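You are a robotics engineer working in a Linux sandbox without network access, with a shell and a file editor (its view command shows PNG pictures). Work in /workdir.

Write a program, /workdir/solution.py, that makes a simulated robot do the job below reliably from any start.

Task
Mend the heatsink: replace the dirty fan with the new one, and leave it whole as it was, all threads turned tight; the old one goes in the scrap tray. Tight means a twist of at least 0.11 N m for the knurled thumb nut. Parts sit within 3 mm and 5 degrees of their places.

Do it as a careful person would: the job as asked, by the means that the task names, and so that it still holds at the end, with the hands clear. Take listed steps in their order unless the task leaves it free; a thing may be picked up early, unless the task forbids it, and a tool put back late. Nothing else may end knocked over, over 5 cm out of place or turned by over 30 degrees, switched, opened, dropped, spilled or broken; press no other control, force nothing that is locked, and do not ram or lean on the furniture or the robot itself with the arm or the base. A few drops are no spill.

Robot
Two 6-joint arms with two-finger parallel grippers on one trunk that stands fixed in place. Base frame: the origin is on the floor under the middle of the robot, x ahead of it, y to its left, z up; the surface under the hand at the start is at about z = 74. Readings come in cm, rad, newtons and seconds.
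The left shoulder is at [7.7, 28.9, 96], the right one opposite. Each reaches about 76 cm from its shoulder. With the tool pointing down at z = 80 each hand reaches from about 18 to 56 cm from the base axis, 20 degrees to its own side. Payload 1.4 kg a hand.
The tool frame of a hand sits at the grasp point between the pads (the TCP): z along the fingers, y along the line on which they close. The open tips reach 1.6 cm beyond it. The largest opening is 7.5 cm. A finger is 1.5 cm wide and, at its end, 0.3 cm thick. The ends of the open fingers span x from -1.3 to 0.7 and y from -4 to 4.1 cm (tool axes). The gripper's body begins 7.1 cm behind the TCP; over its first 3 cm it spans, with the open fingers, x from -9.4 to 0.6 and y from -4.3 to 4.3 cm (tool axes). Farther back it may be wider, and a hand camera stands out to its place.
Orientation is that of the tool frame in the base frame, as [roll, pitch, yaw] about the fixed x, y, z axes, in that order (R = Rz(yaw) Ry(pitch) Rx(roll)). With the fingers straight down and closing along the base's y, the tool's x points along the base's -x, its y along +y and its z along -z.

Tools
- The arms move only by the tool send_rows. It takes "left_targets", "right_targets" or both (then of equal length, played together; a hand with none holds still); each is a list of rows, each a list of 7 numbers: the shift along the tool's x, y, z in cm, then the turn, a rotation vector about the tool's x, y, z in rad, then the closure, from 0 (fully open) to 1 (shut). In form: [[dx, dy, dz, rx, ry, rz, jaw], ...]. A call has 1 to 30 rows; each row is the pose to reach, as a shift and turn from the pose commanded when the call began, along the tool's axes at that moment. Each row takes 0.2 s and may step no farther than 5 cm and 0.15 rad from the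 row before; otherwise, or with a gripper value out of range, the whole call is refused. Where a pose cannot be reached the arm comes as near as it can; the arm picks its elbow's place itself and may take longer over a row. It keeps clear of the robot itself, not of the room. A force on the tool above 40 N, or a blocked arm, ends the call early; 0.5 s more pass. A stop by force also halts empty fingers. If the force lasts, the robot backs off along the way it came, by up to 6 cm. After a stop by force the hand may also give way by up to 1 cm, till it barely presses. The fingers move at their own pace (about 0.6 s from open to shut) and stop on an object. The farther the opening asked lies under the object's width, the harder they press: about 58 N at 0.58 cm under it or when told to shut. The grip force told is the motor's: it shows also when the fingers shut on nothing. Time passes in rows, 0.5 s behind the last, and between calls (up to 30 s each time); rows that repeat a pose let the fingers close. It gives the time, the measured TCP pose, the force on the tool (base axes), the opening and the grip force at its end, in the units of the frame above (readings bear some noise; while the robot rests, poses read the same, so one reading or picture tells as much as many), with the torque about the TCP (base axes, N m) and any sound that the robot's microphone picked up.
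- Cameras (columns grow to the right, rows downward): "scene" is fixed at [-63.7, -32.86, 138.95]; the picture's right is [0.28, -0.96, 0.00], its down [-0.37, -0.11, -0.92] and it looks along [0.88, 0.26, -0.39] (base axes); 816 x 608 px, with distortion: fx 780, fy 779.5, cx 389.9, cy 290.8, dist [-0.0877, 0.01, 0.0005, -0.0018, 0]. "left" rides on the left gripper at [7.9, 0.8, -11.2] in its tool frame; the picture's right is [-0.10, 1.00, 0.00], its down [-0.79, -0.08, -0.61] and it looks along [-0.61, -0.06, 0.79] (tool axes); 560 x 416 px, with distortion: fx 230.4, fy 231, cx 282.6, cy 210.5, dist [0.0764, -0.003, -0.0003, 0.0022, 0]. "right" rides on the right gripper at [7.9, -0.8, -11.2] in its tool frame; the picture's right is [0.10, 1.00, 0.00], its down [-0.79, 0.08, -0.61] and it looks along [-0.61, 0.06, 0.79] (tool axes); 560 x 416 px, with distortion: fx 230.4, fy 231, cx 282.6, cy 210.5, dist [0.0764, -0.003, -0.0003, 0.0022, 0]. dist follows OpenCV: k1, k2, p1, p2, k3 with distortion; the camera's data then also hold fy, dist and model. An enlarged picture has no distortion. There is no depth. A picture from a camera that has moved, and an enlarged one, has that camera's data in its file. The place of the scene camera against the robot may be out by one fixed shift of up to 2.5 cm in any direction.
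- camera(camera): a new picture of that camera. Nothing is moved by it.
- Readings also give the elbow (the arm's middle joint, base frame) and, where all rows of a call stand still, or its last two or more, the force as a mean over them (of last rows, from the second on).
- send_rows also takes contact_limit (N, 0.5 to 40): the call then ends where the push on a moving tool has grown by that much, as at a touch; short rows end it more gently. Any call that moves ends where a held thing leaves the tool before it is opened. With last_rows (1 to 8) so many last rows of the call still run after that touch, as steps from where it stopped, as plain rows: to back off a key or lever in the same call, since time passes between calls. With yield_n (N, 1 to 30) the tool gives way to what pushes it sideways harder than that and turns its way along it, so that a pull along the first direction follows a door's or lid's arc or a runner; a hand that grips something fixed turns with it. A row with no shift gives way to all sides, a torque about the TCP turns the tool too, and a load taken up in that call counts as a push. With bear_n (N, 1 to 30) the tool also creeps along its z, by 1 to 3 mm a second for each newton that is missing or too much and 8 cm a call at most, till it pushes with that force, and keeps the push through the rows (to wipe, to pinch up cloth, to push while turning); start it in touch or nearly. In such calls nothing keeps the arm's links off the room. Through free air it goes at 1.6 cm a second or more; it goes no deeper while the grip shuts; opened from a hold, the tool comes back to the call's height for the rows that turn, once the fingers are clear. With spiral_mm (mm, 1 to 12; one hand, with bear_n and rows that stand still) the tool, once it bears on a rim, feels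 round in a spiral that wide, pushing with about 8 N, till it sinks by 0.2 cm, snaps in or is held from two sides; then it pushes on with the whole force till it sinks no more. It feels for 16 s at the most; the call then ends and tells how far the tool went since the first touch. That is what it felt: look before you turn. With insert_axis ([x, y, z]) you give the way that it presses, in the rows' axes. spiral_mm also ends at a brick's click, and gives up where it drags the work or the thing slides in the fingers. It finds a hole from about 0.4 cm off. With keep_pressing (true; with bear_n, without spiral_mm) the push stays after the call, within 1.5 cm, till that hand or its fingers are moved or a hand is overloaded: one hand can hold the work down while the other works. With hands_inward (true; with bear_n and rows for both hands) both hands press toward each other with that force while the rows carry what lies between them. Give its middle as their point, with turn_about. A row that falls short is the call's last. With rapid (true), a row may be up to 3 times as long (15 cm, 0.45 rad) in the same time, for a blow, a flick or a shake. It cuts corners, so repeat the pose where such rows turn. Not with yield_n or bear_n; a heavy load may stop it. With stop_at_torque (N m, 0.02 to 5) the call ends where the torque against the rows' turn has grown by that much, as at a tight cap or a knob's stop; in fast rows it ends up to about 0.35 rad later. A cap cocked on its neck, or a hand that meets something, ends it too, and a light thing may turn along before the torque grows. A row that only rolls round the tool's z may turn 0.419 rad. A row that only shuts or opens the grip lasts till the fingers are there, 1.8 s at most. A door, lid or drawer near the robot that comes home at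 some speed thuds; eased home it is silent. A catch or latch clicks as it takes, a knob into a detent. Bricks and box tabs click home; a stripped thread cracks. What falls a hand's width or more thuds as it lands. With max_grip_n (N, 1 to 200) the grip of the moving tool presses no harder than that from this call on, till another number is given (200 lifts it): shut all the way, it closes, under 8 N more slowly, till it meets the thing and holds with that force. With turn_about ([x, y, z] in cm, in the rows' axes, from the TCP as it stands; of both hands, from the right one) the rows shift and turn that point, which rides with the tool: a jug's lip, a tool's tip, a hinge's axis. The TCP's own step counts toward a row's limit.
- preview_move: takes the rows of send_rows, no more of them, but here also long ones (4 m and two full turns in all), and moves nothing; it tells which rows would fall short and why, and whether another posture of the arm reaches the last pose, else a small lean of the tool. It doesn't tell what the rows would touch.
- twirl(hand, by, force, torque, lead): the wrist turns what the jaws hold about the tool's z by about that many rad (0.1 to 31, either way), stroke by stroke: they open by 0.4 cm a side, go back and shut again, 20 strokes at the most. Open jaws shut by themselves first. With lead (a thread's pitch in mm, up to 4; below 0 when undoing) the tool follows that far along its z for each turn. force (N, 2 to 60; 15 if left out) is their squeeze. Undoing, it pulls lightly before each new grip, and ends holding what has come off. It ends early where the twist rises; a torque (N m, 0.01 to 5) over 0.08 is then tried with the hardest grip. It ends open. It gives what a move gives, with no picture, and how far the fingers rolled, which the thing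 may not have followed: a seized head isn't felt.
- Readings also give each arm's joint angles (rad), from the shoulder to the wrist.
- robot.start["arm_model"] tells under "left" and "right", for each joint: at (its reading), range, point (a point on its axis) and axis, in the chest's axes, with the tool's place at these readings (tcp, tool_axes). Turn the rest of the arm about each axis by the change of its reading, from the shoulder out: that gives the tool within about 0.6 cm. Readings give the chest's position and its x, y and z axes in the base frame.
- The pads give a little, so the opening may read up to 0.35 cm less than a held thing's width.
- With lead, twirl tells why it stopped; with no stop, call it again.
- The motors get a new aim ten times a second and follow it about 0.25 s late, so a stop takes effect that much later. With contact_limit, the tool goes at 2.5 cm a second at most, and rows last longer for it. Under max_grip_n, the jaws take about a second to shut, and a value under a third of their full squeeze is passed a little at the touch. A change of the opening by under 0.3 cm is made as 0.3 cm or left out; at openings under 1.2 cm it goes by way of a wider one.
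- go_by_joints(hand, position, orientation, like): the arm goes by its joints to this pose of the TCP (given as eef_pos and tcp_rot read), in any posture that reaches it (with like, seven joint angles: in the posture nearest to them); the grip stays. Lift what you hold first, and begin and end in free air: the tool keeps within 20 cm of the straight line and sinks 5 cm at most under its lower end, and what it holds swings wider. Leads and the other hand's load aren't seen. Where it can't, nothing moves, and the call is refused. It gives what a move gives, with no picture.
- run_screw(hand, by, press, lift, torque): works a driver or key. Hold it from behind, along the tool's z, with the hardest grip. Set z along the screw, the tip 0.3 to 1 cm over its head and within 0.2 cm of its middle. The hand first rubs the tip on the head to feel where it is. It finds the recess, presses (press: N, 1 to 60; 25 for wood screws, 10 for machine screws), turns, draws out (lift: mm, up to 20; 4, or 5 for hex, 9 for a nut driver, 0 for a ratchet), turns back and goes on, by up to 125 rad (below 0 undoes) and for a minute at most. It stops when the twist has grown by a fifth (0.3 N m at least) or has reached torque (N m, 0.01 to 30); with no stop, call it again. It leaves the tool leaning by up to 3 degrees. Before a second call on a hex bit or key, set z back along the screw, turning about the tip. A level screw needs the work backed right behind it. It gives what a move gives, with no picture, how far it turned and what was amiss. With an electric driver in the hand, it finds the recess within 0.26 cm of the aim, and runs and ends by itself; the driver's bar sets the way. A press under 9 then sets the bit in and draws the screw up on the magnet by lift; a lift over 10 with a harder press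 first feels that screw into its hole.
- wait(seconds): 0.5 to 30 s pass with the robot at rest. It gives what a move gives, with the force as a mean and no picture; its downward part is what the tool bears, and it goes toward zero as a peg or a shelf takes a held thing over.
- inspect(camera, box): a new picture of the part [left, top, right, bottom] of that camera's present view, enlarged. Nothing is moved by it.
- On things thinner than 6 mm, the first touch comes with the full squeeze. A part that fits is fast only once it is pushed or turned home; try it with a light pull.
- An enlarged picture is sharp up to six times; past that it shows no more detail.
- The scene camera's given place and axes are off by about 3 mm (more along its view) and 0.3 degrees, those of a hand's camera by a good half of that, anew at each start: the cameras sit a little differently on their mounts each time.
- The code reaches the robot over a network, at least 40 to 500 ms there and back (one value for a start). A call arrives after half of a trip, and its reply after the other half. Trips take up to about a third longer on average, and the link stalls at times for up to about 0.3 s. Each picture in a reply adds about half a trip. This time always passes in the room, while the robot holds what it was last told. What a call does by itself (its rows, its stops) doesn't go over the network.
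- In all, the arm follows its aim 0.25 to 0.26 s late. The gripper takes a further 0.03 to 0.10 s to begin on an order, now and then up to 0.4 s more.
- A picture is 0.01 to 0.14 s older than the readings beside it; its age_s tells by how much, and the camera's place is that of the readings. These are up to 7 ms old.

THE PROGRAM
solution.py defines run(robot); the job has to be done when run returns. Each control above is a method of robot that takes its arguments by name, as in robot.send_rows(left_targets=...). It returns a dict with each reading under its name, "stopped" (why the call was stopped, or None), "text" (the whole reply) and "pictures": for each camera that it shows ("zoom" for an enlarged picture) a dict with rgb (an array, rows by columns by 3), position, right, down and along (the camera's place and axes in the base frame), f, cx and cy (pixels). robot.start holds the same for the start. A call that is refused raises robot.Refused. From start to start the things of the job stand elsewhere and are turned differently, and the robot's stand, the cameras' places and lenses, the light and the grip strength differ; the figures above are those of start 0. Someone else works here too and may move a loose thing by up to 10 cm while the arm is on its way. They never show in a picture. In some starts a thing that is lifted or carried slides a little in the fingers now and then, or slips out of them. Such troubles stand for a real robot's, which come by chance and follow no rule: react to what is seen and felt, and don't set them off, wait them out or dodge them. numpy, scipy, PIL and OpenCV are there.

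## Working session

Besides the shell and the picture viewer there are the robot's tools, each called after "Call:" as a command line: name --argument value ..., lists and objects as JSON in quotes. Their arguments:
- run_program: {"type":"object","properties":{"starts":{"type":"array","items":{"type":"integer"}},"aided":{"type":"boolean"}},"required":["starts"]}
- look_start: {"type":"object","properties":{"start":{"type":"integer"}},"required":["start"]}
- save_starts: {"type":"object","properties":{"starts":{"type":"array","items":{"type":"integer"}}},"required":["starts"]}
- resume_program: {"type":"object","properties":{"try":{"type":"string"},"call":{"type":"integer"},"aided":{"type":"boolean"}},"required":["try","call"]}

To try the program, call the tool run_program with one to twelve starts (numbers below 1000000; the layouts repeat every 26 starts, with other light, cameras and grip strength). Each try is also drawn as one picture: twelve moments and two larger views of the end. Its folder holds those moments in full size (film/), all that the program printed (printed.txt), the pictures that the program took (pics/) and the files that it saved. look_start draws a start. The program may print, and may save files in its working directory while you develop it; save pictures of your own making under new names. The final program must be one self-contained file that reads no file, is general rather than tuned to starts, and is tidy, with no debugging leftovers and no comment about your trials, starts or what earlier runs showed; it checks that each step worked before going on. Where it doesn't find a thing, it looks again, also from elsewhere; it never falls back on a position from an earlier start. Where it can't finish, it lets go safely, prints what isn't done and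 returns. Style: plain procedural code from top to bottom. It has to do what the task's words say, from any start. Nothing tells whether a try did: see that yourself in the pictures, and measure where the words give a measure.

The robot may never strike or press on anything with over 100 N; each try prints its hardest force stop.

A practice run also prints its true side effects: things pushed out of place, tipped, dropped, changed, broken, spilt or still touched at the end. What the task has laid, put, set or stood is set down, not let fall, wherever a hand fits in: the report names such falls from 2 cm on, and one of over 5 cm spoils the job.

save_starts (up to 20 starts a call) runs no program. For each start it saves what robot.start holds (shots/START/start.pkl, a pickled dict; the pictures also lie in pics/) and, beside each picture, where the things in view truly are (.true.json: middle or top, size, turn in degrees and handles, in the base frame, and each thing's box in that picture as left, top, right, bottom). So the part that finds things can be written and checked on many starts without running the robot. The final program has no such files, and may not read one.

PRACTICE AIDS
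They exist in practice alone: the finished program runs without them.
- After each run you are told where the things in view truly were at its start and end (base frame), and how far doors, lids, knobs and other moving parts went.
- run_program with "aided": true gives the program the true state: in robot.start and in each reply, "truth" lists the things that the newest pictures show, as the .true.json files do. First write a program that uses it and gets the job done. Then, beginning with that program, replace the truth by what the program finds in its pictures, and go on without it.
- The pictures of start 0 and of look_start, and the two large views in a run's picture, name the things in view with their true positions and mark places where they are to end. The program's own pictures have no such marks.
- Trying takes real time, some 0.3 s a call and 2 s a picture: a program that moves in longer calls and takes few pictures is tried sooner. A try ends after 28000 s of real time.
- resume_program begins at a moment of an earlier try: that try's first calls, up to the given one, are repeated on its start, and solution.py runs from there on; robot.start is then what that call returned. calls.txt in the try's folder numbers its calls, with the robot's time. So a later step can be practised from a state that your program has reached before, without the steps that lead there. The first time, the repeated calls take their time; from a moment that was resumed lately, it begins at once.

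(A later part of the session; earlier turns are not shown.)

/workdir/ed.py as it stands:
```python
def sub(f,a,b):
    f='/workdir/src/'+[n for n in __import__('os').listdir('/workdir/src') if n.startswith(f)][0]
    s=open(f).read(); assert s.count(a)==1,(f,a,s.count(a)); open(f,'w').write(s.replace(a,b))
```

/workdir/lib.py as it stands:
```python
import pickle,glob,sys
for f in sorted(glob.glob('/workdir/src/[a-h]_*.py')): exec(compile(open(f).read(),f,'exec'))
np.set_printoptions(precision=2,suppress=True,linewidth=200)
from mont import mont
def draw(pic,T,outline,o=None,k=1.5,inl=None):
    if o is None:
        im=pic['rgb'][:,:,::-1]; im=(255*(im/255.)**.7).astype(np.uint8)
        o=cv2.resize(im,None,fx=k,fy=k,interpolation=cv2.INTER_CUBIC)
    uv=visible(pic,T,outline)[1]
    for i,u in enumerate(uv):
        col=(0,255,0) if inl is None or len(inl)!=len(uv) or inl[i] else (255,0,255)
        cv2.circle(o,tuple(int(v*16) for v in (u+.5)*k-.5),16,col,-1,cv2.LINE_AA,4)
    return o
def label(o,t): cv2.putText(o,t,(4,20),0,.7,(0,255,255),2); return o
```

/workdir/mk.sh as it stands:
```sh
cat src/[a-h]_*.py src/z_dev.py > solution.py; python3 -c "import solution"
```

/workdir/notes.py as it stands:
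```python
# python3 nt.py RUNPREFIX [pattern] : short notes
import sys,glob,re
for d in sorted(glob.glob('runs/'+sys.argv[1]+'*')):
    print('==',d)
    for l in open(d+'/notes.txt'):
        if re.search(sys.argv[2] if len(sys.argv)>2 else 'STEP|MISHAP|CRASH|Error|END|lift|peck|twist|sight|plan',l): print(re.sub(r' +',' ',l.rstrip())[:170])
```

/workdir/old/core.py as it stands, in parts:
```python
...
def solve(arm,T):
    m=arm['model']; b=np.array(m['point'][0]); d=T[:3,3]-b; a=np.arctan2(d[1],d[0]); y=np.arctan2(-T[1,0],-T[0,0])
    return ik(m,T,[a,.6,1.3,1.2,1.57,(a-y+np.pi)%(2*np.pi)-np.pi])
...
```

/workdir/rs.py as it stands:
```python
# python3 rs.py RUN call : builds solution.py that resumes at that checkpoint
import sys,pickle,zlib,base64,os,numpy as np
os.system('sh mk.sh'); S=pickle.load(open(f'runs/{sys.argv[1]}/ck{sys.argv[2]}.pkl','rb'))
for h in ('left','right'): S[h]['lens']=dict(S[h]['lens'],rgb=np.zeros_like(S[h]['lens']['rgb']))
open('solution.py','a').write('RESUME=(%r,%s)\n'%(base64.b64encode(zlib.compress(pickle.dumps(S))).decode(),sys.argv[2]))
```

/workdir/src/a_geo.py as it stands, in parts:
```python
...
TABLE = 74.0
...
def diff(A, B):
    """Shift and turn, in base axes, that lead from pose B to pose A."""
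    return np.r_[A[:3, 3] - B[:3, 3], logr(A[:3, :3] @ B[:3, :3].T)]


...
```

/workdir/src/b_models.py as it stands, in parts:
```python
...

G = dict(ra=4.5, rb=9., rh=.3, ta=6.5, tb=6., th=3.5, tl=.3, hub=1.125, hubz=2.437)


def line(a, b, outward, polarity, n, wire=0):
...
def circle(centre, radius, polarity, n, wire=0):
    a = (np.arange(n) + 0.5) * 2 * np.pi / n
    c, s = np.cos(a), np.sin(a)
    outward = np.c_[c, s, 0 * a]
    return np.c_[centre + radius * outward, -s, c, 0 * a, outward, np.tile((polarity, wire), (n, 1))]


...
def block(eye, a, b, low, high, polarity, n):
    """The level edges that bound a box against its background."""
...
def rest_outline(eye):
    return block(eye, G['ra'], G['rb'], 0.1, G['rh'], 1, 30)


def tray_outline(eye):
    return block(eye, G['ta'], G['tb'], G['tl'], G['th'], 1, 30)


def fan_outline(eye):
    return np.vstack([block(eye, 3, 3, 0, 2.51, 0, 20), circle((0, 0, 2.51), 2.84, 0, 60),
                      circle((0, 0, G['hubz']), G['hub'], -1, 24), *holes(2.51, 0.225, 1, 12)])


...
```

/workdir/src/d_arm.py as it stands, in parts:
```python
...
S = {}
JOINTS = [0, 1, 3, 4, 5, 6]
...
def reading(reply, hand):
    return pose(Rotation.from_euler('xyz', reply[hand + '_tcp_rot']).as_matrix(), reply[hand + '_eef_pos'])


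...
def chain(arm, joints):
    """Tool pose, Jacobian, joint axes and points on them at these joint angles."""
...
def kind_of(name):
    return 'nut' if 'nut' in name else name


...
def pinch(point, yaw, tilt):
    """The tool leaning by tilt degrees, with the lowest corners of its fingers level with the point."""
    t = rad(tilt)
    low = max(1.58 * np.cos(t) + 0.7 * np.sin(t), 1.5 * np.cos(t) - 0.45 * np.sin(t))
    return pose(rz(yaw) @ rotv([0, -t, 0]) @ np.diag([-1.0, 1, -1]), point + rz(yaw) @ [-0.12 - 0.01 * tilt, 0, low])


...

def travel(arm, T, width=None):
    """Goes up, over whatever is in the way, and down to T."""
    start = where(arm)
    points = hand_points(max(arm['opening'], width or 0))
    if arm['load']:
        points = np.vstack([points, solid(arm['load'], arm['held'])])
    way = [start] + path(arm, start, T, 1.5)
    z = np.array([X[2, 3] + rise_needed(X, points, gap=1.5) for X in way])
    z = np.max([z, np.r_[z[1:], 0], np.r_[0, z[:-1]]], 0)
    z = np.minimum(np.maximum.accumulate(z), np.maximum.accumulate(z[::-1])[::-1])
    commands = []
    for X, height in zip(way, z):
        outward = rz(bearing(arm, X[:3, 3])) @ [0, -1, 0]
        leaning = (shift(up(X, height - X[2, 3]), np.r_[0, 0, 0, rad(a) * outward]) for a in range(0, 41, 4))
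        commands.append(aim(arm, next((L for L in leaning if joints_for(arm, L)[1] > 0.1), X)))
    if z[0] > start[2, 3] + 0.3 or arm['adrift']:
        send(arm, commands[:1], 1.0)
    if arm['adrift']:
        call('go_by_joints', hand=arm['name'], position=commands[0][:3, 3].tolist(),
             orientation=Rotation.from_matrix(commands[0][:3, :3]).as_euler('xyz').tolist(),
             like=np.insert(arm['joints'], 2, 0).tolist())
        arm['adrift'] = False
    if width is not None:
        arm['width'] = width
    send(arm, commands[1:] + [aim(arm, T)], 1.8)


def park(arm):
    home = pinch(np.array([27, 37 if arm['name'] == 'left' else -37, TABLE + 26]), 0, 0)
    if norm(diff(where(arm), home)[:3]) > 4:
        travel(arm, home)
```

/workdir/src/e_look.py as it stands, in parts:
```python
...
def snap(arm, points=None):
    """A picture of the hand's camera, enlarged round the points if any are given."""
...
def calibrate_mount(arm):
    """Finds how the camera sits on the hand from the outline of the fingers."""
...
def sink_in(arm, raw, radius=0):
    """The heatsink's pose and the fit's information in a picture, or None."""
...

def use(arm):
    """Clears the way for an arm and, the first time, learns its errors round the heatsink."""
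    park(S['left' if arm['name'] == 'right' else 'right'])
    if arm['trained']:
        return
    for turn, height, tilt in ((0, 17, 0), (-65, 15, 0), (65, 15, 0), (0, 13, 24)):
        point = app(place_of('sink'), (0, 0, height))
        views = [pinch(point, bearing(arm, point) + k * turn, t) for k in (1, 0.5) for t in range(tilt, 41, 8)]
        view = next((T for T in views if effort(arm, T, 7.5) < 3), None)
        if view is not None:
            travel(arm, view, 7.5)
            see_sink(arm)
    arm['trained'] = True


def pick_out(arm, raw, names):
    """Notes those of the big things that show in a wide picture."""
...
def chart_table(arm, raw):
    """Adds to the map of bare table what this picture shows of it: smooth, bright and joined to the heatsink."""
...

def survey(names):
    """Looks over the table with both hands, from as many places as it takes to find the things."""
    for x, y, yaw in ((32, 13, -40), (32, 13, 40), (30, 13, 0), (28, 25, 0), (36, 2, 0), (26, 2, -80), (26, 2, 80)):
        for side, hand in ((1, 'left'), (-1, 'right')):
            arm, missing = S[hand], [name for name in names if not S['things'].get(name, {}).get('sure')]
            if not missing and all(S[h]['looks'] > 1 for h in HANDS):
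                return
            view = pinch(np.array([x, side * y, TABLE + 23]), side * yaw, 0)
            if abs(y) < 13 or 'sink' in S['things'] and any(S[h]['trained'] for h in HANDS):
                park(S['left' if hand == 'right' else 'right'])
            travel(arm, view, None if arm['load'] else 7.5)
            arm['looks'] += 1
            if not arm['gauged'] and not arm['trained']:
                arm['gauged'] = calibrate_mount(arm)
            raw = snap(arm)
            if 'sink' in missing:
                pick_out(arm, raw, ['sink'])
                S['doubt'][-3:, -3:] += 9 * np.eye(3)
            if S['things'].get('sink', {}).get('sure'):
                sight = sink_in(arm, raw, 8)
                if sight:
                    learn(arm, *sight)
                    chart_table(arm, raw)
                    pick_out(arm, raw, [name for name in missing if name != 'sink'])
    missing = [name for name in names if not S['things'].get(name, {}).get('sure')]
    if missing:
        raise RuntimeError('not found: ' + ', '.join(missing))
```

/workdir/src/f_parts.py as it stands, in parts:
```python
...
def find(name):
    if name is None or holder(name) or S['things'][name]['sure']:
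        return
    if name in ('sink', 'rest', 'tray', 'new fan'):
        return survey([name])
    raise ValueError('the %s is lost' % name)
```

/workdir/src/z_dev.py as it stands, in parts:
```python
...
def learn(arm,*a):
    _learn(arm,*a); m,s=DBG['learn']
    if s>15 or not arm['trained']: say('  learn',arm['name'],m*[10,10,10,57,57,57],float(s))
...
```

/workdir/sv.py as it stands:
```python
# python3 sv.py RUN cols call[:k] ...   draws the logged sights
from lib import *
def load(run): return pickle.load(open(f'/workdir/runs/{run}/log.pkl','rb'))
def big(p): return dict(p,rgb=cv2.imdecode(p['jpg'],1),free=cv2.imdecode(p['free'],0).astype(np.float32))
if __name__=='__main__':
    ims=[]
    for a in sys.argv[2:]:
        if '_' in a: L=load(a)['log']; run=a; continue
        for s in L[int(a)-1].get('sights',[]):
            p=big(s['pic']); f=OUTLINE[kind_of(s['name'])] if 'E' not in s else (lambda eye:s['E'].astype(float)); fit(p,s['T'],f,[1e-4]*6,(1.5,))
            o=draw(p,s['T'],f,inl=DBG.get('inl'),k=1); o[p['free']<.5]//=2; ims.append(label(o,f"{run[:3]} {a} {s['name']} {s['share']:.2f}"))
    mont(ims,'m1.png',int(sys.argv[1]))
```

```bash
cd /workdir; cat > t1.py <<'E'
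from sv import *
L=load(sys.argv[1])['log']
for i in range(int(sys.argv[2]),int(sys.argv[3])+1):
    l=L[i-1]; r=l['r']; kw=l['kw']
    h='left' if 'left_targets' in kw or kw.get('hand')=='left' else 'right' if 'right_targets' in kw or kw.get('hand')=='right' else None
    if h: print(i,l['name'],h,len(kw.get(h+'_targets',[])),'pos',r[h+'_eef_pos'],'cmd',l['cmd'][h][:3,3],'j',np.array(r[h+'_joint angles']),'o',r[h+'_opening'],'F',r[h+'_wrist_force'],r['stopped'] or '',[(k[:22],v) for k,v in r.items() if 'reach' in k or 'sound' in k] or '')
    else: print(i,l['name'],kw)
E
cp t1.py calls.py; python3 calls.py 024_start1 264 285 | cut -c1-330;  python3 sv.py 3 024_start1 268 248
```

```text
264 send_rows left 13 pos [48.21, 9.34, 87.19] cmd [48.5   9.29 84.71] j [ 0.4   0.5   0.    1.69  0.41  1.33 -0.35] o 5.88 F [2.4, -1.2, -1.2]  
265 inspect {'camera': 'left', 'box': [54, 0, 482, 150]}
266 send_rows left 3 pos [48.01, 9.5, 89.32] cmd [48.48  9.24 87.76] j [ 0.4   0.47  0.    1.64  0.49  1.33 -0.35] o 5.88 F [0.7, -1.2, -2.2]  
267 send_rows left 20 pos [46.51, -11.97, 81.46] cmd [48.24  9.4  89.88] j [ 0.79  1.    0.    1.08  0.47  1.53 -0.02] o 5.88 F [-2.3, 3.3, -0.1]  
268 inspect {'camera': 'left', 'box': [0, 0, 560, 207]}
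269 wait {'seconds': 0.5}
270 send_rows left 7 pos [46.41, -11.86, 83.57] cmd [ 46.56 -11.97  81.25] j [ 0.79  0.98  0.    1.02  0.56  1.53 -0.02] o 5.88 F [-0.7, 1.3, -1.7]  
271 send_rows left 1 pos [46.32, -11.76, 83.87] cmd [ 46.56 -11.97  84.25] j [ 0.79  0.97  0.    1.02  0.58  1.53 -0.02] o 5.88 F [3.2, -2.2, -0.3]  
272 send_rows left 23 pos [32.36, 12.55, 98.61] cmd [ 46.42 -11.84  84.3 ] j [ 0.58  0.3   0.    1.44  1.36  1.52 -0.14] o 5.88 F [-0.1, 0.6, -1.9]  
273 camera {'camera': 'left'}
274 send_rows left 18 pos [27.7, 37.52, 101.19] cmd [32.28 12.71 98.69] j [-0.32 -0.02  0.    1.71  1.42  1.5  -0.33] o 5.88 F [-0.9, -0.7, -1.8]  
275 send_rows right 18 pos [32.5, -12.67, 98.74] cmd [ 27.67 -37.34 101.61] j [ 0.58  0.31  0.    1.43  1.37  1.56 -0.08] o 7.51 F [1.5, 1.0, 0.3]  
276 camera {'camera': 'right'}
277 send_rows left 30 pos [41.8, -0.18, 86.3] cmd [ 27.62  37.5  101.28] j [0.69 0.58 0.   1.57 0.55 1.57 0.07] o 5.88 F [0.4, 0.4, -0.2]  
278 send_rows left 10 pos [42.83, -2.33, 85.45] cmd [42.02 -0.42 86.31] j [0.72 0.65 0.   1.49 0.53 1.57 0.06] o 5.88 F [4.3, -2.2, 0.5]  [('left hand out of reach', 'row 2 (row 2: the arm would meet the other arm; short by 0.5 cm and 0.0 rad)')]
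279 wait {'seconds': 0.5}
280 send_rows left 7 pos [42.76, -2.39, 87.56] cmd [42.83 -2.33 85.45] j [0.72 0.63 0.   1.43 0.61 1.57 0.06] o 5.88 F [1.5, -1.4, -0.3]  
281 send_rows left 1 pos [42.79, -2.61, 87.37] cmd [42.83 -2.33 88.45] j [0.72 0.64 0.   1.44 0.6  1.57 0.06] o 5.88 F [-6.0, 4.9, -1.5]  
282 go_by_joints left 0 pos [42.78, -2.52, 87.45] cmd [42.72 -2.44 87.56] j [0.72 0.63 0.   1.44 0.6  1.57 0.06] o 5.88 F [0.3, -1.5, -0.6]  
283 send_rows left 10 pos [43.37, -3.97, 87.13] cmd [42.72 -2.44 87.56] j [0.73 0.68 0.   1.38 0.6  1.57 0.05] o 5.88 F [-5.1, 4.7, -1.1]  [('left hand out of reach', 'row 2 (row 2: the arm would meet the other arm; short by 0.5 cm and 0.0 rad)')]
284 wait {'seconds': 0.5}
285 send_rows left 7 pos [43.41, -4.04, 87.99] cmd [43.37 -3.97 87.13] j [0.73 0.68 0.   1.34 0.63 1.57 0.05] o 5.88 F [-0.2, 0.3, 0.2]  [('left hand out of reach', 'row 4 (row 4: the arm would meet the other arm; short by 0.6 cm and 0.0 rad)')]
```

View /workdir/m1.png

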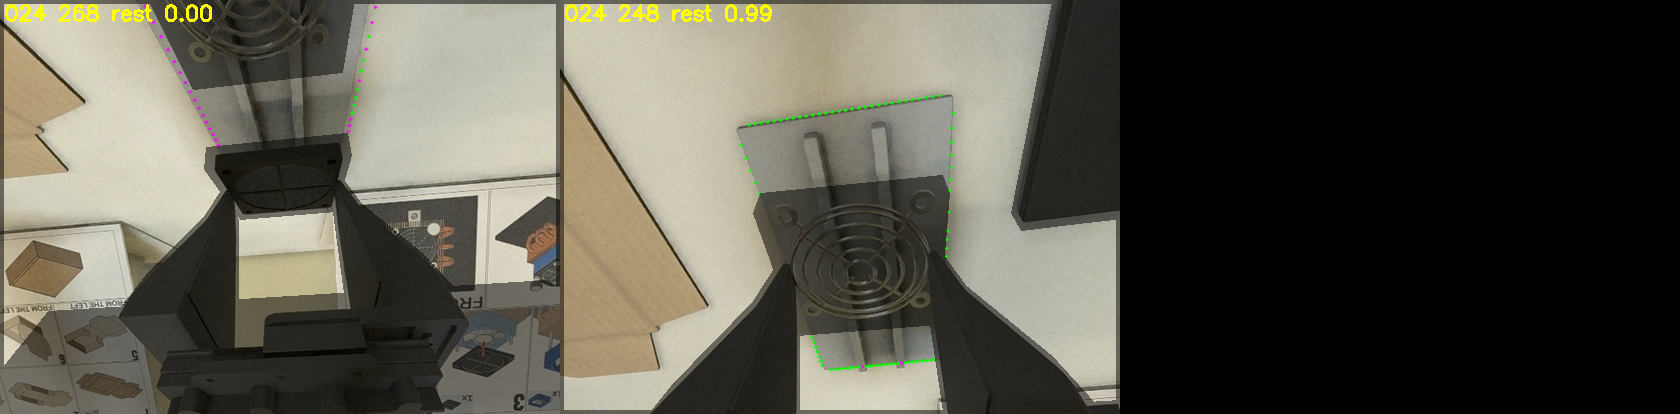

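```bash
cd /workdir; python3 - <<'E'
from ed import sub
sub('b',"""G = dict(ra=4.5, rb=9., rh=.3, ta=6.5, tb=6., th=3.5, tl=.3, hub=1.125, hubz=2.437)

""","")
sub('b',"block(eye, G['ra'], G['rb'], 0.1, G['rh'], 1, 30)","block(eye, 4.5, 9, 0.1, 0.3, 1, 80)")
sub('b',"block(eye, G['ta'], G['tb'], G['tl'], G['th'], 1, 30)","block(eye, 6.5, 6, 0.3, 3.5, 1, 60)")
sub('b',"circle((0, 0, G['hubz']), G['hub'], -1, 24)","circle((0, 0, 2.437), 1.125, -1, 24)")
sub('d','''def travel(arm, T, width=None):
    """Goes up, over whatever is in the way, and down to T."""
''','''def go(arm, T, width=None):
    """Goes up, over whatever is in the way, and down to T."""
''')
sub('d','''        travel(arm, home)
''','''        go(arm, home)


def travel(arm, T, width=None):
    park(S['left' if arm['name'] == 'right' else 'right'])
    go(arm, T, width)
''')
sub('e','''def use(arm):
    """Clears the way for an arm and, the first time, learns its errors round the heatsink."""
    park(S['left' if arm['name'] == 'right' else 'right'])
''','''def use(arm):
    """Learns an arm's errors round the heatsink before it first works."""
''')
s=open('src/e_look.py').read(); a=s.index('def survey(')
s=s[:a]+'''def survey(names):
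    """Looks over the table with both hands, from as many places as it takes to find the things."""
    for views in (((32, 13, -40), (32, 13, 40)), ((30, 13, 0), (28, 25, 0), (36, 2, 0)), ((26, 2, -80), (26, 2, 80))):
        for side, arm in ((1, S['left']), (-1, S['right'])):
            for x, y, yaw in views:
                missing = [name for name in names if not S['things'].get(name, {}).get('sure')]
                if not missing and arm['looks'] > 1:
                    break
                travel(arm, pinch(np.array([x, side * y, TABLE + 23]), side * yaw, 0), None if arm['load'] else 7.5)
                arm['looks'] += 1
                if not arm['gauged'] and not arm['trained']:
                    arm['gauged'] = calibrate_mount(arm)
                raw = snap(arm)
                if 'sink' in missing:
                    pick_out(arm, raw, ['sink'])
                    S['doubt'][-3:, -3:] += 9 * np.eye(3)
                sight = S['things'].get('sink', {}).get('sure') and sink_in(arm, raw, 8)
                if sight:
                    learn(arm, *sight)
                    chart_table(arm, raw)
                    pick_out(arm, raw, [name for name in missing if name != 'sink'])
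    missing = [name for name in names if not S['things'].get(name, {}).get('sure')]
    if missing:
        raise RuntimeError('not found: ' + ', '.join(missing))
'''
open('src/e_look.py','w').write(s)
E
python3 rs.py 023_start1 231
```

```text
(no output)
```

Call:
resume_program --try "023_start1" --call 231

```text
start 1: the program ran to its end; ended at 619 s after 86 calls; force stops 0; side effects: cool filter is still touched; picture: runs/025_start1/film.png
truly, at the start (base frame, cm): new fan middle [29.9, 1.9, 75.2], turned 8.0 degrees; dust filter middle [48.8, 9.2, 82.6], turned -135.0 degrees; wire guard middle [48.8, 9.2, 83.4], turned -135.0 degrees; knurled thumb nut middle [48.8, 12.7, 84.1], turned -135.0 degrees; knurled thumb nut middle [48.8, 5.7, 84.1], turned -135.0 degrees; dirty fan middle [48.8, 9.2, 81.0], turned -135.0 degrees; cool scrap top [60.5, 23.7, 74.4], turned -135.0 degrees; brown parts box lid flap middle [31.1, -13.4, 74.1], turned to 0.0 degrees (shut 90.0, open 0.0); brown parts box left lid wing middle [17.3, -12.2, 74.1], turned to 0.0 degrees (shut 90.0, open 0.0); brown parts box lid middle [24.6, -20.0, 74.1], turned to 0.0 degrees (shut 90.0, open 0.0); ribbed parts rest middle [44.2, -8.8, 74.6], turned -135.0 degrees; copper heatsink middle [48.8, 9.2, 78.9], turned -135.0 degrees; brown parts box right lid wing middle [32.3, -27.3, 74.1], turned to 0.0 degrees (shut 90.0, open 0.0); brown parts box back wall middle [17.7, -26.8, 74.1], turned to -0.0 degrees (shut 90.0, open 0.0); brown parts box right back ear middle [26.0, -35.1, 74.1], turned to 0.0 degrees (shut 90.0, open 0.0); scrap tray middle [60.5, 23.7, 75.7], turned -135.0 degrees
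truly, at the end (base frame, cm): new fan middle [29.9, 1.9, 75.2], turned 8.0 degrees; dust filter middle [47.0, -11.0, 81.0], turned -134.0 degrees; wire guard middle [41.3, -6.1, 75.4], turned -135.0 degrees; knurled thumb nut middle [34.6, 10.5, 75.0], turned 148.0 degrees; knurled thumb nut middle [37.7, 3.6, 75.0], turned 149.0 degrees; dirty fan middle [48.8, 9.2, 81.0], turned -135.0 degrees; cool scrap top [60.5, 23.7, 74.4], turned -135.0 degrees; ribbed parts rest middle [44.2, -8.8, 74.6], turned -135.0 degrees; brown parts box lid flap middle [31.1, -13.4, 74.1], turned to 0.0 degrees (shut 90.0, open 0.0); copper heatsink middle [48.8, 9.2, 78.9], turned -135.0 degrees; brown parts box right lid wing middle [32.3, -27.3, 74.1], turned to 0.0 degrees (shut 90.0, open 0.0); brown parts box lid middle [24.6, -20.0, 74.1], turned to 0.0 degrees (shut 90.0, open 0.0); brown parts box right back ear middle [26.0, -35.1, 74.1], turned to 0.0 degrees (shut 90.0, open 0.0); leaflet middle [34.2, -57.5, 87.3], turned -135.0 degrees; brown parts box right side middle [18.8, -42.3, 74.1], turned to 0.0 degrees (shut 90.0, open 0.0); brown parts box left lid wing middle [17.3, -12.2, 74.1], turned to 0.0 degrees (shut 90.0, open 0.0)
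truly, parts that move: brown parts box lid flap turns from 90 (shut) to 0 (open) degrees: 0 at the start, 0 to 0 on the way, 0 at the end; brown parts box left lid wing turns from 90 (shut) to 0 (open) degrees: 0 at the start, 0 to 0 on the way, 0 at the end; brown parts box lid turns from 90 (shut) to 0 (open) degrees: 0 at the start, 0 to 0 on the way, 0 at the end; brown parts box right lid wing turns from 90 (shut) to 0 (open) degrees: 0 at the start, 0 to 0 on the way, 0 at the end; brown parts box back wall turns from 90 (shut) to 0 (open) degrees: -0 at the start, -0 to -0 on the way, -0 at the end; brown parts box right back ear turns from 90 (shut) to 0 (open) degrees: 0 at the start, 0 to 0 on the way, 0 at the end; brown parts box right side turns from 90 (shut) to 0 (open) degrees: 0 at the start, 0 to 0 on the way, 0 at the end
Trying again: the rest is not where it was
Trying again: the rest is not where it was
Trying again: the rest is not where it was
Trying again: the rest is not where it was
Trying again: the rest is not where it was
Trying again: the rest is not where it was
CRASH RuntimeError('too many mishaps')
```

```bash
cd /workdir; python3 notes.py 025 | tail -n +9
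```

```text
[252] STEP lay the filter aside 29 None
[252] plan filter 1.53 left tilt 30 turn 1 goal [ 0. -4. 1.2] 0
[256] sight filter 0.80 [-0.2 -0.08 0.19 0.04 -0.05 0.05]
[259] sight filter 0.75 [ 0.03 -0. -0.08 -0.01 -0.03 -0.13]
[270] sight rest 0.74 [-1.43 -1.43 0.65 -2.77 -2.84 2.03]
[270] MISHAP RuntimeError: the rest is not where it was @ lay locate
[277] plan filter 0.01 left tilt 30 turn 1 goal [ 0. -4. 1.2] 0
[279] sight rest 0.74 [-1.7 -1.67 0.95 -2.67 -2.67 2.13]
[279] MISHAP RuntimeError: the rest is not where it was @ lay locate
[286] plan filter 0.01 left tilt 30 turn 1 goal [ 0. -4. 1.2] 0
[288] sight rest 0.76 [-1.51 -1.31 1.89 -2.87 -2.85 2.17]
[288] MISHAP RuntimeError: the rest is not where it was @ lay locate
[295] plan filter 0.01 left tilt 30 turn 1 goal [ 0. -4. 1.2] 0
[297] sight rest 0.77 [-2.49 -2.59 0.44 -2.9 -2.92 2.11]
[297] MISHAP RuntimeError: the rest is not where it was @ lay locate
[304] plan filter 0.01 left tilt 30 turn 1 goal [ 0. -4. 1.2] 0
[306] sight rest 0.77 [-2.62 -2.48 1.85 -2.81 -2.72 1.83]
[306] MISHAP RuntimeError: the rest is not where it was @ lay locate
[313] plan filter 0.01 left tilt 30 turn 0 goal [ 0. -4. 1.2] 0
[315] sight rest 0.79 [-2.27 -2.14 1.73 -2.87 -2.81 2.08]
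[315] MISHAP RuntimeError: the rest is not where it was @ lay locate
[317] CRASH Traceback (most recent call last):
 raise RuntimeError('too many mishaps')
RuntimeError: too many mishaps
[317] END 164.32 11.39
```

```bash
cd /workdir; python3 sv.py 3 025_start1 270 279 256
```

```text
(no output)
```

View /workdir/m1.png

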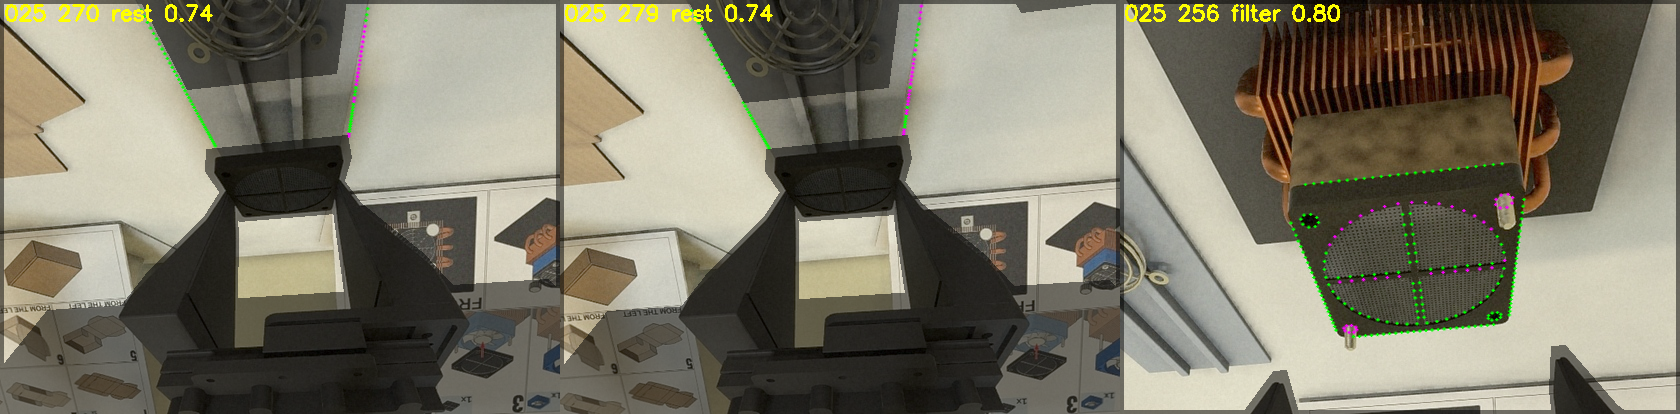

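```bash
cd /workdir; python3 - <<'E'
from ed import sub
sub('c',"return len(colours) > 0 and low <","return len(colours) == 0 or low <")
sub('e',"""    slack = (0.5, 0.5, 0.1, 0.005, 0.005, 0.001) if kind_of(name) == 'nut' else (0.5, 0.5, 0.4, 0.03, 0.03, 0.1)
""","""    slack = {'nut': (0.5, 0.5, 0.1, 0.005, 0.005, 0.001), 'rest': (0.5, 0.5, 0.2, 0.002, 0.002, 0.03),
             'tray': (0.5, 0.5, 0.2, 0.002, 0.002, 0.03)}.get(kind_of(name), (0.5, 0.5, 0.4, 0.03, 0.03, 0.1))
""")
sub('f',"""    find(name)
    find(base)
    arm, goal""","""    just_seen = base is None or not S['things'][base]['sure']
    find(name)
    find(base)
    arm, goal""")
sub('f',"""    if base:
        planned""","""    if not just_seen:
        planned""")
E
python3 rs.py 023_start1 231
```

```text
(no output)
```

Call:
resume_program --try "023_start1" --call 231

```text
start 1: the program ran to its end; ended at 1331 s after 508 calls; force stops 0; side effects: none; picture: runs/026_start1/film.png
truly, at the start (base frame, cm): new fan middle [29.9, 1.9, 75.2], turned 8.0 degrees; dust filter middle [48.8, 9.2, 82.6], turned -135.0 degrees; wire guard middle [48.8, 9.2, 83.4], turned -135.0 degrees; knurled thumb nut middle [48.8, 12.7, 84.1], turned -135.0 degrees; knurled thumb nut middle [48.8, 5.7, 84.1], turned -135.0 degrees; dirty fan middle [48.8, 9.2, 81.0], turned -135.0 degrees; cool scrap top [60.5, 23.7, 74.4], turned -135.0 degrees; brown parts box lid flap middle [31.1, -13.4, 74.1], turned to 0.0 degrees (shut 90.0, open 0.0); brown parts box left lid wing middle [17.3, -12.2, 74.1], turned to 0.0 degrees (shut 90.0, open 0.0); brown parts box lid middle [24.6, -20.0, 74.1], turned to 0.0 degrees (shut 90.0, open 0.0); ribbed parts rest middle [44.2, -8.8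, 74.6], turned -135.0 degrees; copper heatsink middle [48.8, 9.2, 78.9], turned -135.0 degrees; brown parts box right lid wing middle [32.3, -27.3, 74.1], turned to 0.0 degrees (shut 90.0, open 0.0); brown parts box back wall middle [17.7, -26.8, 74.1], turned to -0.0 degrees (shut 90.0, open 0.0); brown parts box right back ear middle [26.0, -35.1, 74.1], turned to 0.0 degrees (shut 90.0, open 0.0); scrap tray middle [60.5, 23.7, 75.7], turned -135.0 degrees
truly, at the end (base frame, cm): new fan middle [48.7, 9.2, 81.0], turned -135.0 degrees; dust filter middle [48.8, 9.2, 82.6], turned -134.0 degrees; wire guard middle [48.8, 9.2, 83.4], turned -135.0 degrees; knurled thumb nut middle [48.8, 12.7, 84.1], turned -158.0 degrees; knurled thumb nut middle [48.8, 5.7, 84.1], turned -161.0 degrees; dirty fan middle [61.8, 22.7, 75.6], turned -135.0 degrees; cool scrap top [60.5, 23.7, 74.4], turned -135.0 degrees; brown parts box right back ear middle [26.0, -35.1, 74.1], turned to 0.0 degrees (shut 90.0, open 0.0); leaflet middle [34.2, -57.5, 87.3], turned -135.0 degrees; brown parts box right side middle [18.8, -42.3, 74.1], turned to 0.0 degrees (shut 90.0, open 0.0); brown parts box right lid wing middle [32.3, -27.3, 74.1], turned to 0.0 degrees (shut 90.0, open 0.0); brown parts box back wall middle [17.7, -26.8, 74.1], turned to -0.0 degrees (shut 90.0, open 0.0); brown parts box middle [10.5, -34.1, 74.1], turned -45.0 degrees; brown parts box lid middle [24.6, -20.0, 74.1], turned to 0.0 degrees (shut 90.0, open 0.0); brown parts box lid flap middle [31.1, -13.4, 74.1], turned to 0.0 degrees (shut 90.0, open 0.0); brown parts box left lid wing middle [17.3, -12.2, 74.1], turned to 0.0 degrees (shut 90.0, open 0.0)
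truly, parts that move: brown parts box lid flap turns from 90 (shut) to 0 (open) degrees: 0 at the start, 0 to 0 on the way, 0 at the end; brown parts box left lid wing turns from 90 (shut) to 0 (open) degrees: 0 at the start, 0 to 0 on the way, 0 at the end; brown parts box lid turns from 90 (shut) to 0 (open) degrees: 0 at the start, 0 to 0 on the way, 0 at the end; brown parts box right lid wing turns from 90 (shut) to 0 (open) degrees: 0 at the start, 0 to 0 on the way, 0 at the end; brown parts box back wall turns from 90 (shut) to 0 (open) degrees: -0 at the start, -0 to -0 on the way, -0 at the end; brown parts box right back ear turns from 90 (shut) to 0 (open) degrees: 0 at the start, 0 to 0 on the way, 0 at the end; brown parts box right side turns from 90 (shut) to 0 (open) degrees: 0 at the start, 0 to 0 on the way, 0 at the end
```

```bash
cd /workdir; python3 notes.py 026 | tail -n +11
```

```text
[258] sight filter 0.79 [-0.06 -0.03 0.03 -0.08 0.07 0.02]
[261] sight filter 0.77 [-0.14 0.09 0.13 -0.04 -0.01 -0.06]
[272] sight rest 1.00 [-2.29 -2.27 -1.01 0.01 0.01 -0.1 ]
[273] sight filter held 0.75 [-0.58 -0.58 0.68 0.06 -0.11 0.13]
[277] sight filter 0.83 [ 1.5 1.79 0.22 -0.39 0.44 0.14]
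[277] STEP scrap the dirty fan 84 None
[277] plan dirty fan 1.32 left tilt 24 turn -39 goal [0. 0. 0.4] 0
[281] sight dirty fan 0.91 [-0.13 -0.05 0.28 -0.12 0.12 0. ]
[284] sight dirty fan 0.89 [-0.25 -0.23 -0.21 -0.05 -0.01 0.07]
[292] sight tray 0.93 [ 8.87 -6.81 -1.25 0.09 0.03 1.5 ]
[293] sight dirty fan held 0.94 [-0.11 -0.9 -0.33 0.23 -0. -0.23]
[297] sight dirty fan 1.00 [-0.62 3.9 1.44 0.83 -0.05 -0.03]
[297] STEP mount the new fan 130 None
[297] plan new fan 0.48 left tilt 7 turn -18 goal [0. 0. 5.8] 0
[301] sight new fan 0.88 [-1.36 -5.88 2.4 -0.68 0.14 1.5 ]
[301] plan new fan 3.74 left tilt 0 turn -108 goal [0. 0. 5.8] 0
[303] sight new fan 0.89 [ 0.87 -0.15 0.05 -0.25 0.14 0.12]
[305] sight new fan 0.89 [ 0.43 0.79 -0.45 0.05 -0.04 -0.06]
[315] sight new fan held 0.79 [-1.69 0.12 -3.22 -3.25 2.78 -0.07]
[324] sight new fan held 0.76 [ 0.1 0.18 0.08 0.08 -0.11 -0.01]
[324] peck [ 0.1 -0.51 -0.07] [-0.18 0.22 -0.03] hover [-0.95 -0.86 0.86]
[327] sight new fan held 0.81 [-0.17 -0.5 -0.04 -0.01 0.06 -0.09]
[336] sight new fan held 0.79 [ 0.17 0.55 -0.02 -0.03 0.06 0.15]
[336] peck [3.8 0.84 0.25] [-0.03 0.33 0.52] hover [ 1.15 0.74 -0.01]
[339] sight new fan held 0.77 [ 0.48 0.01 -0.4 0.05 -0.17 -0.07]
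[348] sight new fan held 0.80 [-0.33 0.55 0.86 0.07 0.1 0.04]
[348] peck [-1.76 0.94 0.3 ] [ 0.04 0.32 -0.06] hover [-1.17 -2.16 1.03]
[351] sight new fan held 0.78 [-0.14 -0.51 -0.49 -0.03 -0.09 -0.02]
[357] sight new fan held 0.80 [-0.03 0.12 0. -0.02 0.07 0.04]
[357] peck [2.54 0.97 0.34] [ 0.23 0.35 -0.19] hover [ 1.04 0.69 -0.59]
[360] sight new fan held 0.80 [-0.06 -0.09 0.08 0.05 -0.06 -0.03]
[367] sight new fan held 0.74 [-0.1 -0.03 0.01 0.03 0.01 -0.08]
[367] peck [-0.57 -0.77 -3.23] [0.04 0.32 0.05] hover [ 0.86 -0.55 -0.47]
[370] sight new fan held 0.73 [ 0.46 0.77 -0.26 0. 0.05 0.18]
[370] peck [ -0.09 0.5 -39.94] [-0.43 0.12 0.11] hover [ 0.86 -0.55 -0.47]
[374] sight new fan 0.81 [-0.23 -0.1 -0.27 -0.06 0.4 0.08]
[374] STEP mount the filter 263 None
[374] plan filter 1.53 left tilt 30 turn -18 goal [0. 0. 8.3] 0
[377] sight filter 0.85 [ 0.17 -0.66 -0.6 0.14 0.02 -0.1 ]
[379] sight filter 0.84 [ 0.58 0.53 0.59 -0.14 0.04 0.01]
[390] sight filter held 0.59 [-0.47 -0.19 0.13 -0.05 -0. -0.04]
[399] sight filter held 0.69 [ 0.41 0. -0.09 -0.32 -0.35 0.18]
[399] peck [ 1.08 -0.77 -4.22] [-0.41 0.01 0.15] hover [ 0.66 0.44 -0.65]
[402] sight filter held 0.62 [-0.65 0.83 0.15 -0.06 -0.03 0.08]
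[402] peck [ 0.06 -0.21 -14.58] [-0.61 -0.32 0.24] hover [ 0.66 0.44 -0.65]
[406] sight filter 0.77 [-0.2 -0.86 -0.21 0.04 -0.01 0.09]
[406] STEP mount the guard 319 None
[406] plan guard 0.26 left tilt 7 turn -18 goal [0. 0. 9.] 0
[409] sight guard 0.83 [-1.11 -1.37 -0.75 -0.04 0.16 -0.04]
[411] sight guard 0.82 [ 1.89 1.48 0.1 -0.09 -0.08 0.22]
[422] sight guard held 0.86 [ 0.01 0.22 -0.21 0.09 -0.2 -0.06]
[431] sight guard held 0.86 [-0.13 -0.49 0.78 -0.16 0.01 -0.01]
[431] peck [-0.35 2.15 0.08] [-0.27 0.3 0.01] hover [-1.65 0.44 -2.81]
[434] sight guard held 0.84 [ 1.19 0.25 0.99 -0.08 -0.15 -0.02]
[443] sight guard held 0.79 [-1.35 0.19 -1.47 -0.55 -0.49 0.02]
[443] peck [-0.02 0.73 -7.45] [-0.86 -0.06 -0.06] hover [ 0.13 -0.7 -0.98]
[446] sight guard held 0.81 [ 0.13 -0.1 0.31 0.2 0.31 -0.03]
[446] peck [ 0.19 -0.01 -7.85] [-0.06 0.07 -0.06] hover [ 0.13 -0.7 -0.98]
[450] sight guard 0.84 [ 0.09 -0.09 0.07 -0.27 0.03 -0.03]
[450] STEP tighten the first nut 394 None
[450] plan first nut 0.42 left tilt 12 turn 22 goal [2.5 2.5 9.15] 135
[453] sight first nut 0.63 [-2.23 -1.96 -1.07 0. 0.09 0. ]
[455] sight first nut 0.82 [-0.02 0.04 0.42 -0.04 0.02 -0. ]
[463] sight first nut held 0.77 [ 1.35 1.32 0.37 0.28 -0.15 0. ]
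[471] peck [ 1.33 0.06 -2.52] [-0.08 -0.3 0.08] hover [ 0.32 -0.42 0.09]
[473] peck [-2.07 -1.43 -3.02] [ 0.24 -1.39 -178.87] hover [ 0.32 -0.42 0.09]
[591] twist 0.04 [0.03 0.07 0.15 0.14 0.18 0.23]
[593] STEP tighten the second nut 904 1024.60
[593] plan second nut 0.33 left tilt 12 turn -14 goal [-2.5 -2.5 9.15] 90
[596] sight second nut 0.82 [-2.11 0.44 -1.6 0.06 0.09 0. ]
[598] sight second nut 0.83 [ 0.07 -0.54 0.56 -0.05 0.04 -0. ]
[607] sight second nut held 0.64 [ 0.46 0.6 0.29 0.18 -0.02 0. ]
[615] peck [ 0.59 0.36 -3. ] [-0.21 0.08 0.17] hover [-0.17 0.32 -1.31]
[617] peck [-1.34 -1.69 -3.13] [ -0.52 -1.83 -178.67] hover [-0.17 0.32 -1.31]
[735] twist 0.03 [0.11 0.15 0.13 0.17 0.18 0.22]
[739] END 1474.42 33.20
```

```bash
cd /workdir; ls runs/026_start1/film | tr '\n' ' '; python3 notes.py 026 'stroke' | tail -30 | cut -c1-60 | paste - -; cat > t1.py <<'E'
from sv import *
D=load('026_start1'); L=D['log']
S.update(pickle.load(open('runs/026_start1/ck297.pkl','rb'))); arm=S['left']
for i in list(range(313,368)):
    l=L[i-1]; r=l['r']
    if l['name']!='send_rows': 
        print(i,l['name'],[ (s['name'],) for s in l.get('sights',[])]); continue
    cmd=L[i]['cmd']['left']; rd=reading(r,'left'); q=np.array(r['left_joint angles'])[JOINTS]; J=chain(arm,q)[1]
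    print(i,len(l['kw']['left_targets']),'cmd',cmd[:3,3],'read',rd[:3,3],'lag deg',np.degrees(np.linalg.solve(J,diff(cmd,rd))))
E
python3 t1.py | head -46; python3 -c "
import cv2; im=cv2.imread('/workdir/runs/026_start1/film.png'); print(im.shape); h=im.shape[0]; cv2.imwrite('/workdir/m1.png',im[int(h*.55):])"
```

```text
00_468s.png 01_524s.png 02_585s.png 03_616s.png 04_688s.png 05_763s.png 06_850s.png 07_946s.png 08_1060s.png 09_1120s.png 10_1246s.png 11_1331s.png == runs/026_start1	[484] stroke [ 0.08 -0.16 4.14] 0.91 0.00 0.05
[492] stroke [ 0.07 -0.14 3.84] 0.91 0.01 0.03	[499] stroke [ 0.08 -0.15 3.42] 0.89 0.00 0.05
[507] stroke [ 0.06 -0.12 3.06] 0.90 0.04 0.06	[517] stroke [ 0.07 -0.14 2.62] 0.92 0.01 0.05
[524] stroke [ 0.07 -0.13 2.26] 0.91 -0.01 0.13	[533] stroke [ 0.03 -0.06 1.87] 0.89 0.02 0.07
[541] stroke [ 0.05 -0.09 1.46] 0.91 -0.02 0.06	[548] stroke [ 0.07 -0.14 1.06] 0.92 -0.01 0.07
[555] stroke [ 0.09 -0.17 0.7 ] 0.91 -0.01 0.09	[563] stroke [ 0.11 -0.22 0.44] 0.89 0.01 0.13
[570] stroke [ 0.09 -0.17 0.41] 0.89 0.04 0.09	[627] stroke [ 0.06 -0.16 4.25] 0.82 0.01 0.08
[635] stroke [ 0.04 -0.11 3.82] 0.82 0.01 0.01	[643] stroke [ 0.05 -0.13 3.46] 0.77 0.04 0.06
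[650] stroke [ 0.05 -0.14 3.1 ] 0.80 -0.02 0.06	[658] stroke [ 0.04 -0.12 2.69] 0.77 -0.03 -0.03
[665] stroke [ 0.05 -0.13 2.28] 0.69 0.01 0.09	[673] stroke [ 0.06 -0.17 1.91] 0.83 -0.05 0.03
[681] stroke [ 0.04 -0.11 1.52] 0.76 -0.02 0.03	[689] stroke [ 0.06 -0.16 1.13] 0.75 -0.02 0.03
[696] stroke [ 0.06 -0.17 0.71] 0.83 -0.02 0.13	[704] stroke [ 0.05 -0.13 0.39] 0.85 -0.01 0.11
[713] stroke [ 0.07 -0.21 0.38] 0.83 0.03 0.05	
313 23 cmd [48.66  8.78 87.54] read [48.55  8.7  87.82] lag deg [-0.25  0.03  0.56 -0.73 -0.24 -0.46]
314 inspect [('sink',)]
315 inspect [('new fan',)]
316 4 cmd [48.74  8.61 86.92] read [48.57  8.6  86.66] lag deg [ 0.18 -0.26  0.04 -0.32  0.81  0.45]
317 inspect [('sink',)]
318 2 cmd [48.84  8.56 87.13] read [48.63  8.59 86.74] lag deg [ 0.01 -0.34 -0.18 -0.16  0.33  0.23]
319 2 cmd [48.92  8.59 87.25] read [48.77  8.67 86.75] lag deg [ 0.04 -0.36 -0.46  0.26  0.16  0.15]
320 2 cmd [48.88  8.54 87.38] read [48.74  8.58 86.82] lag deg [-0.05 -0.27 -0.78  0.66 -0.01  0.08]
321 2 cmd [48.9   8.63 87.44] read [48.68  8.63 86.99] lag deg [-0.09 -0.25 -0.53  0.23  0.16  0.13]
322 7 cmd [48.9   8.63 86.49] read [48.75  8.53 86.62] lag deg [-0.14  0.03  0.3  -0.59  0.17  0.08]
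323 inspect [('sink',)]
324 inspect [('new fan',)]
325 5 cmd [48.73  8.63 87.85] read [48.51  8.76 87.2 ] lag deg [-0.03 -0.3  -0.93  0.58 -0.04 -0.06]
326 inspect [('sink',)]
327 inspect [('new fan',)]
328 5 cmd [48.74  8.75 87.  ] read [48.55  8.79 86.74] lag deg [-0.08 -0.3  -0.01 -0.33 -0.   -0.03]
329 inspect [('sink',)]
330 2 cmd [48.93  8.76 87.17] read [48.59  8.8  86.66] lag deg [-0.16 -0.38 -0.44 -0.11  0.03  0.01]
331 2 cmd [49.09  8.78 87.41] read [48.67  8.73 86.79] lag deg [-0.33 -0.5  -0.47 -0.09 -0.02 -0.1 ]
332 2 cmd [49.19  8.86 87.54] read [48.83  8.77 86.99] lag deg [-0.34 -0.44 -0.44  0.06 -0.03 -0.3 ]
333 2 cmd [49.16  8.91 87.52] read [48.91  8.9  86.96] lag deg [-0.15 -0.6  -0.16 -0.05  0.1  -0.36]
334 7 cmd [49.16  8.91 86.57] read [48.95  9.02 86.66] lag deg [-0.02 -0.09  0.42 -1.01  0.02 -0.23]
335 inspect [('sink',)]
336 inspect [('new fan',)]
337 5 cmd [48.72  8.67 87.91] read [48.57  8.8  87.53] lag deg [ 0.09 -0.23 -0.39  0.1   0.18 -0.11]
338 inspect [('sink',)]
339 inspect [('new fan',)]
340 5 cmd [48.55  8.53 87.03] read [48.38  8.72 86.88] lag deg [ 0.08  0.03 -0.37 -0.13  0.   -0.03]
341 inspect [('sink',)]
342 2 cmd [48.69  8.32 87.1 ] read [48.49  8.51 86.77] lag deg [ 0.08  0.11 -0.9   0.38  0.03  0.03]
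343 2 cmd [48.76  8.27 87.26] read [48.65  8.32 87.14] lag deg [ 0.01  0.29 -0.77  0.5   0.08  0.11]
344 2 cmd [48.72  8.43 87.13] read [48.58  8.51 87.1 ] lag deg [ 0.05  0.34 -0.64  0.23  0.14  0.09]
345 2 cmd [48.71  8.4  87.03] read [48.58  8.42 87.07] lag deg [-0.03  0.46 -0.69  0.32  0.1   0.08]
346 7 cmd [48.71  8.4  86.08] read [48.48  8.41 86.58] lag deg [-0.08  0.67  0.03 -0.81  0.17  0.02]
347 inspect [('sink',)]
348 inspect [('new fan',)]
349 6 cmd [48.71  8.56 87.83] read [48.44  8.64 87.29] lag deg [-0.1  -0.28 -0.7   0.28  0.01 -0.14]
350 inspect [('sink',)]
351 inspect [('new fan',)]
352 5 cmd [48.75  8.73 87.  ] read [48.51  8.75 86.88] lag deg [-0.19 -0.04 -0.19 -0.25 -0.13 -0.35]
353 inspect [('sink',)]
354 2 cmd [49.02  8.82 87.05] read [48.86  8.82 86.89] lag deg [-0.09 -0.   -0.34  0.03  0.01  0.06]
355 7 cmd [49.02  8.82 86.1 ] read [48.77  8.86 86.62] lag deg [-0.17  0.41  0.5  -1.36 -0.15 -0.01]
356 inspect [('sink',)]
357 inspect [('new fan',)]
358 7 cmd [48.71  8.66 87.9 ] read [48.59  8.76 87.26] lag deg [ 0.05 -0.26 -0.96  0.79  0.07  0.36]
(1000, 1280, 3)
```

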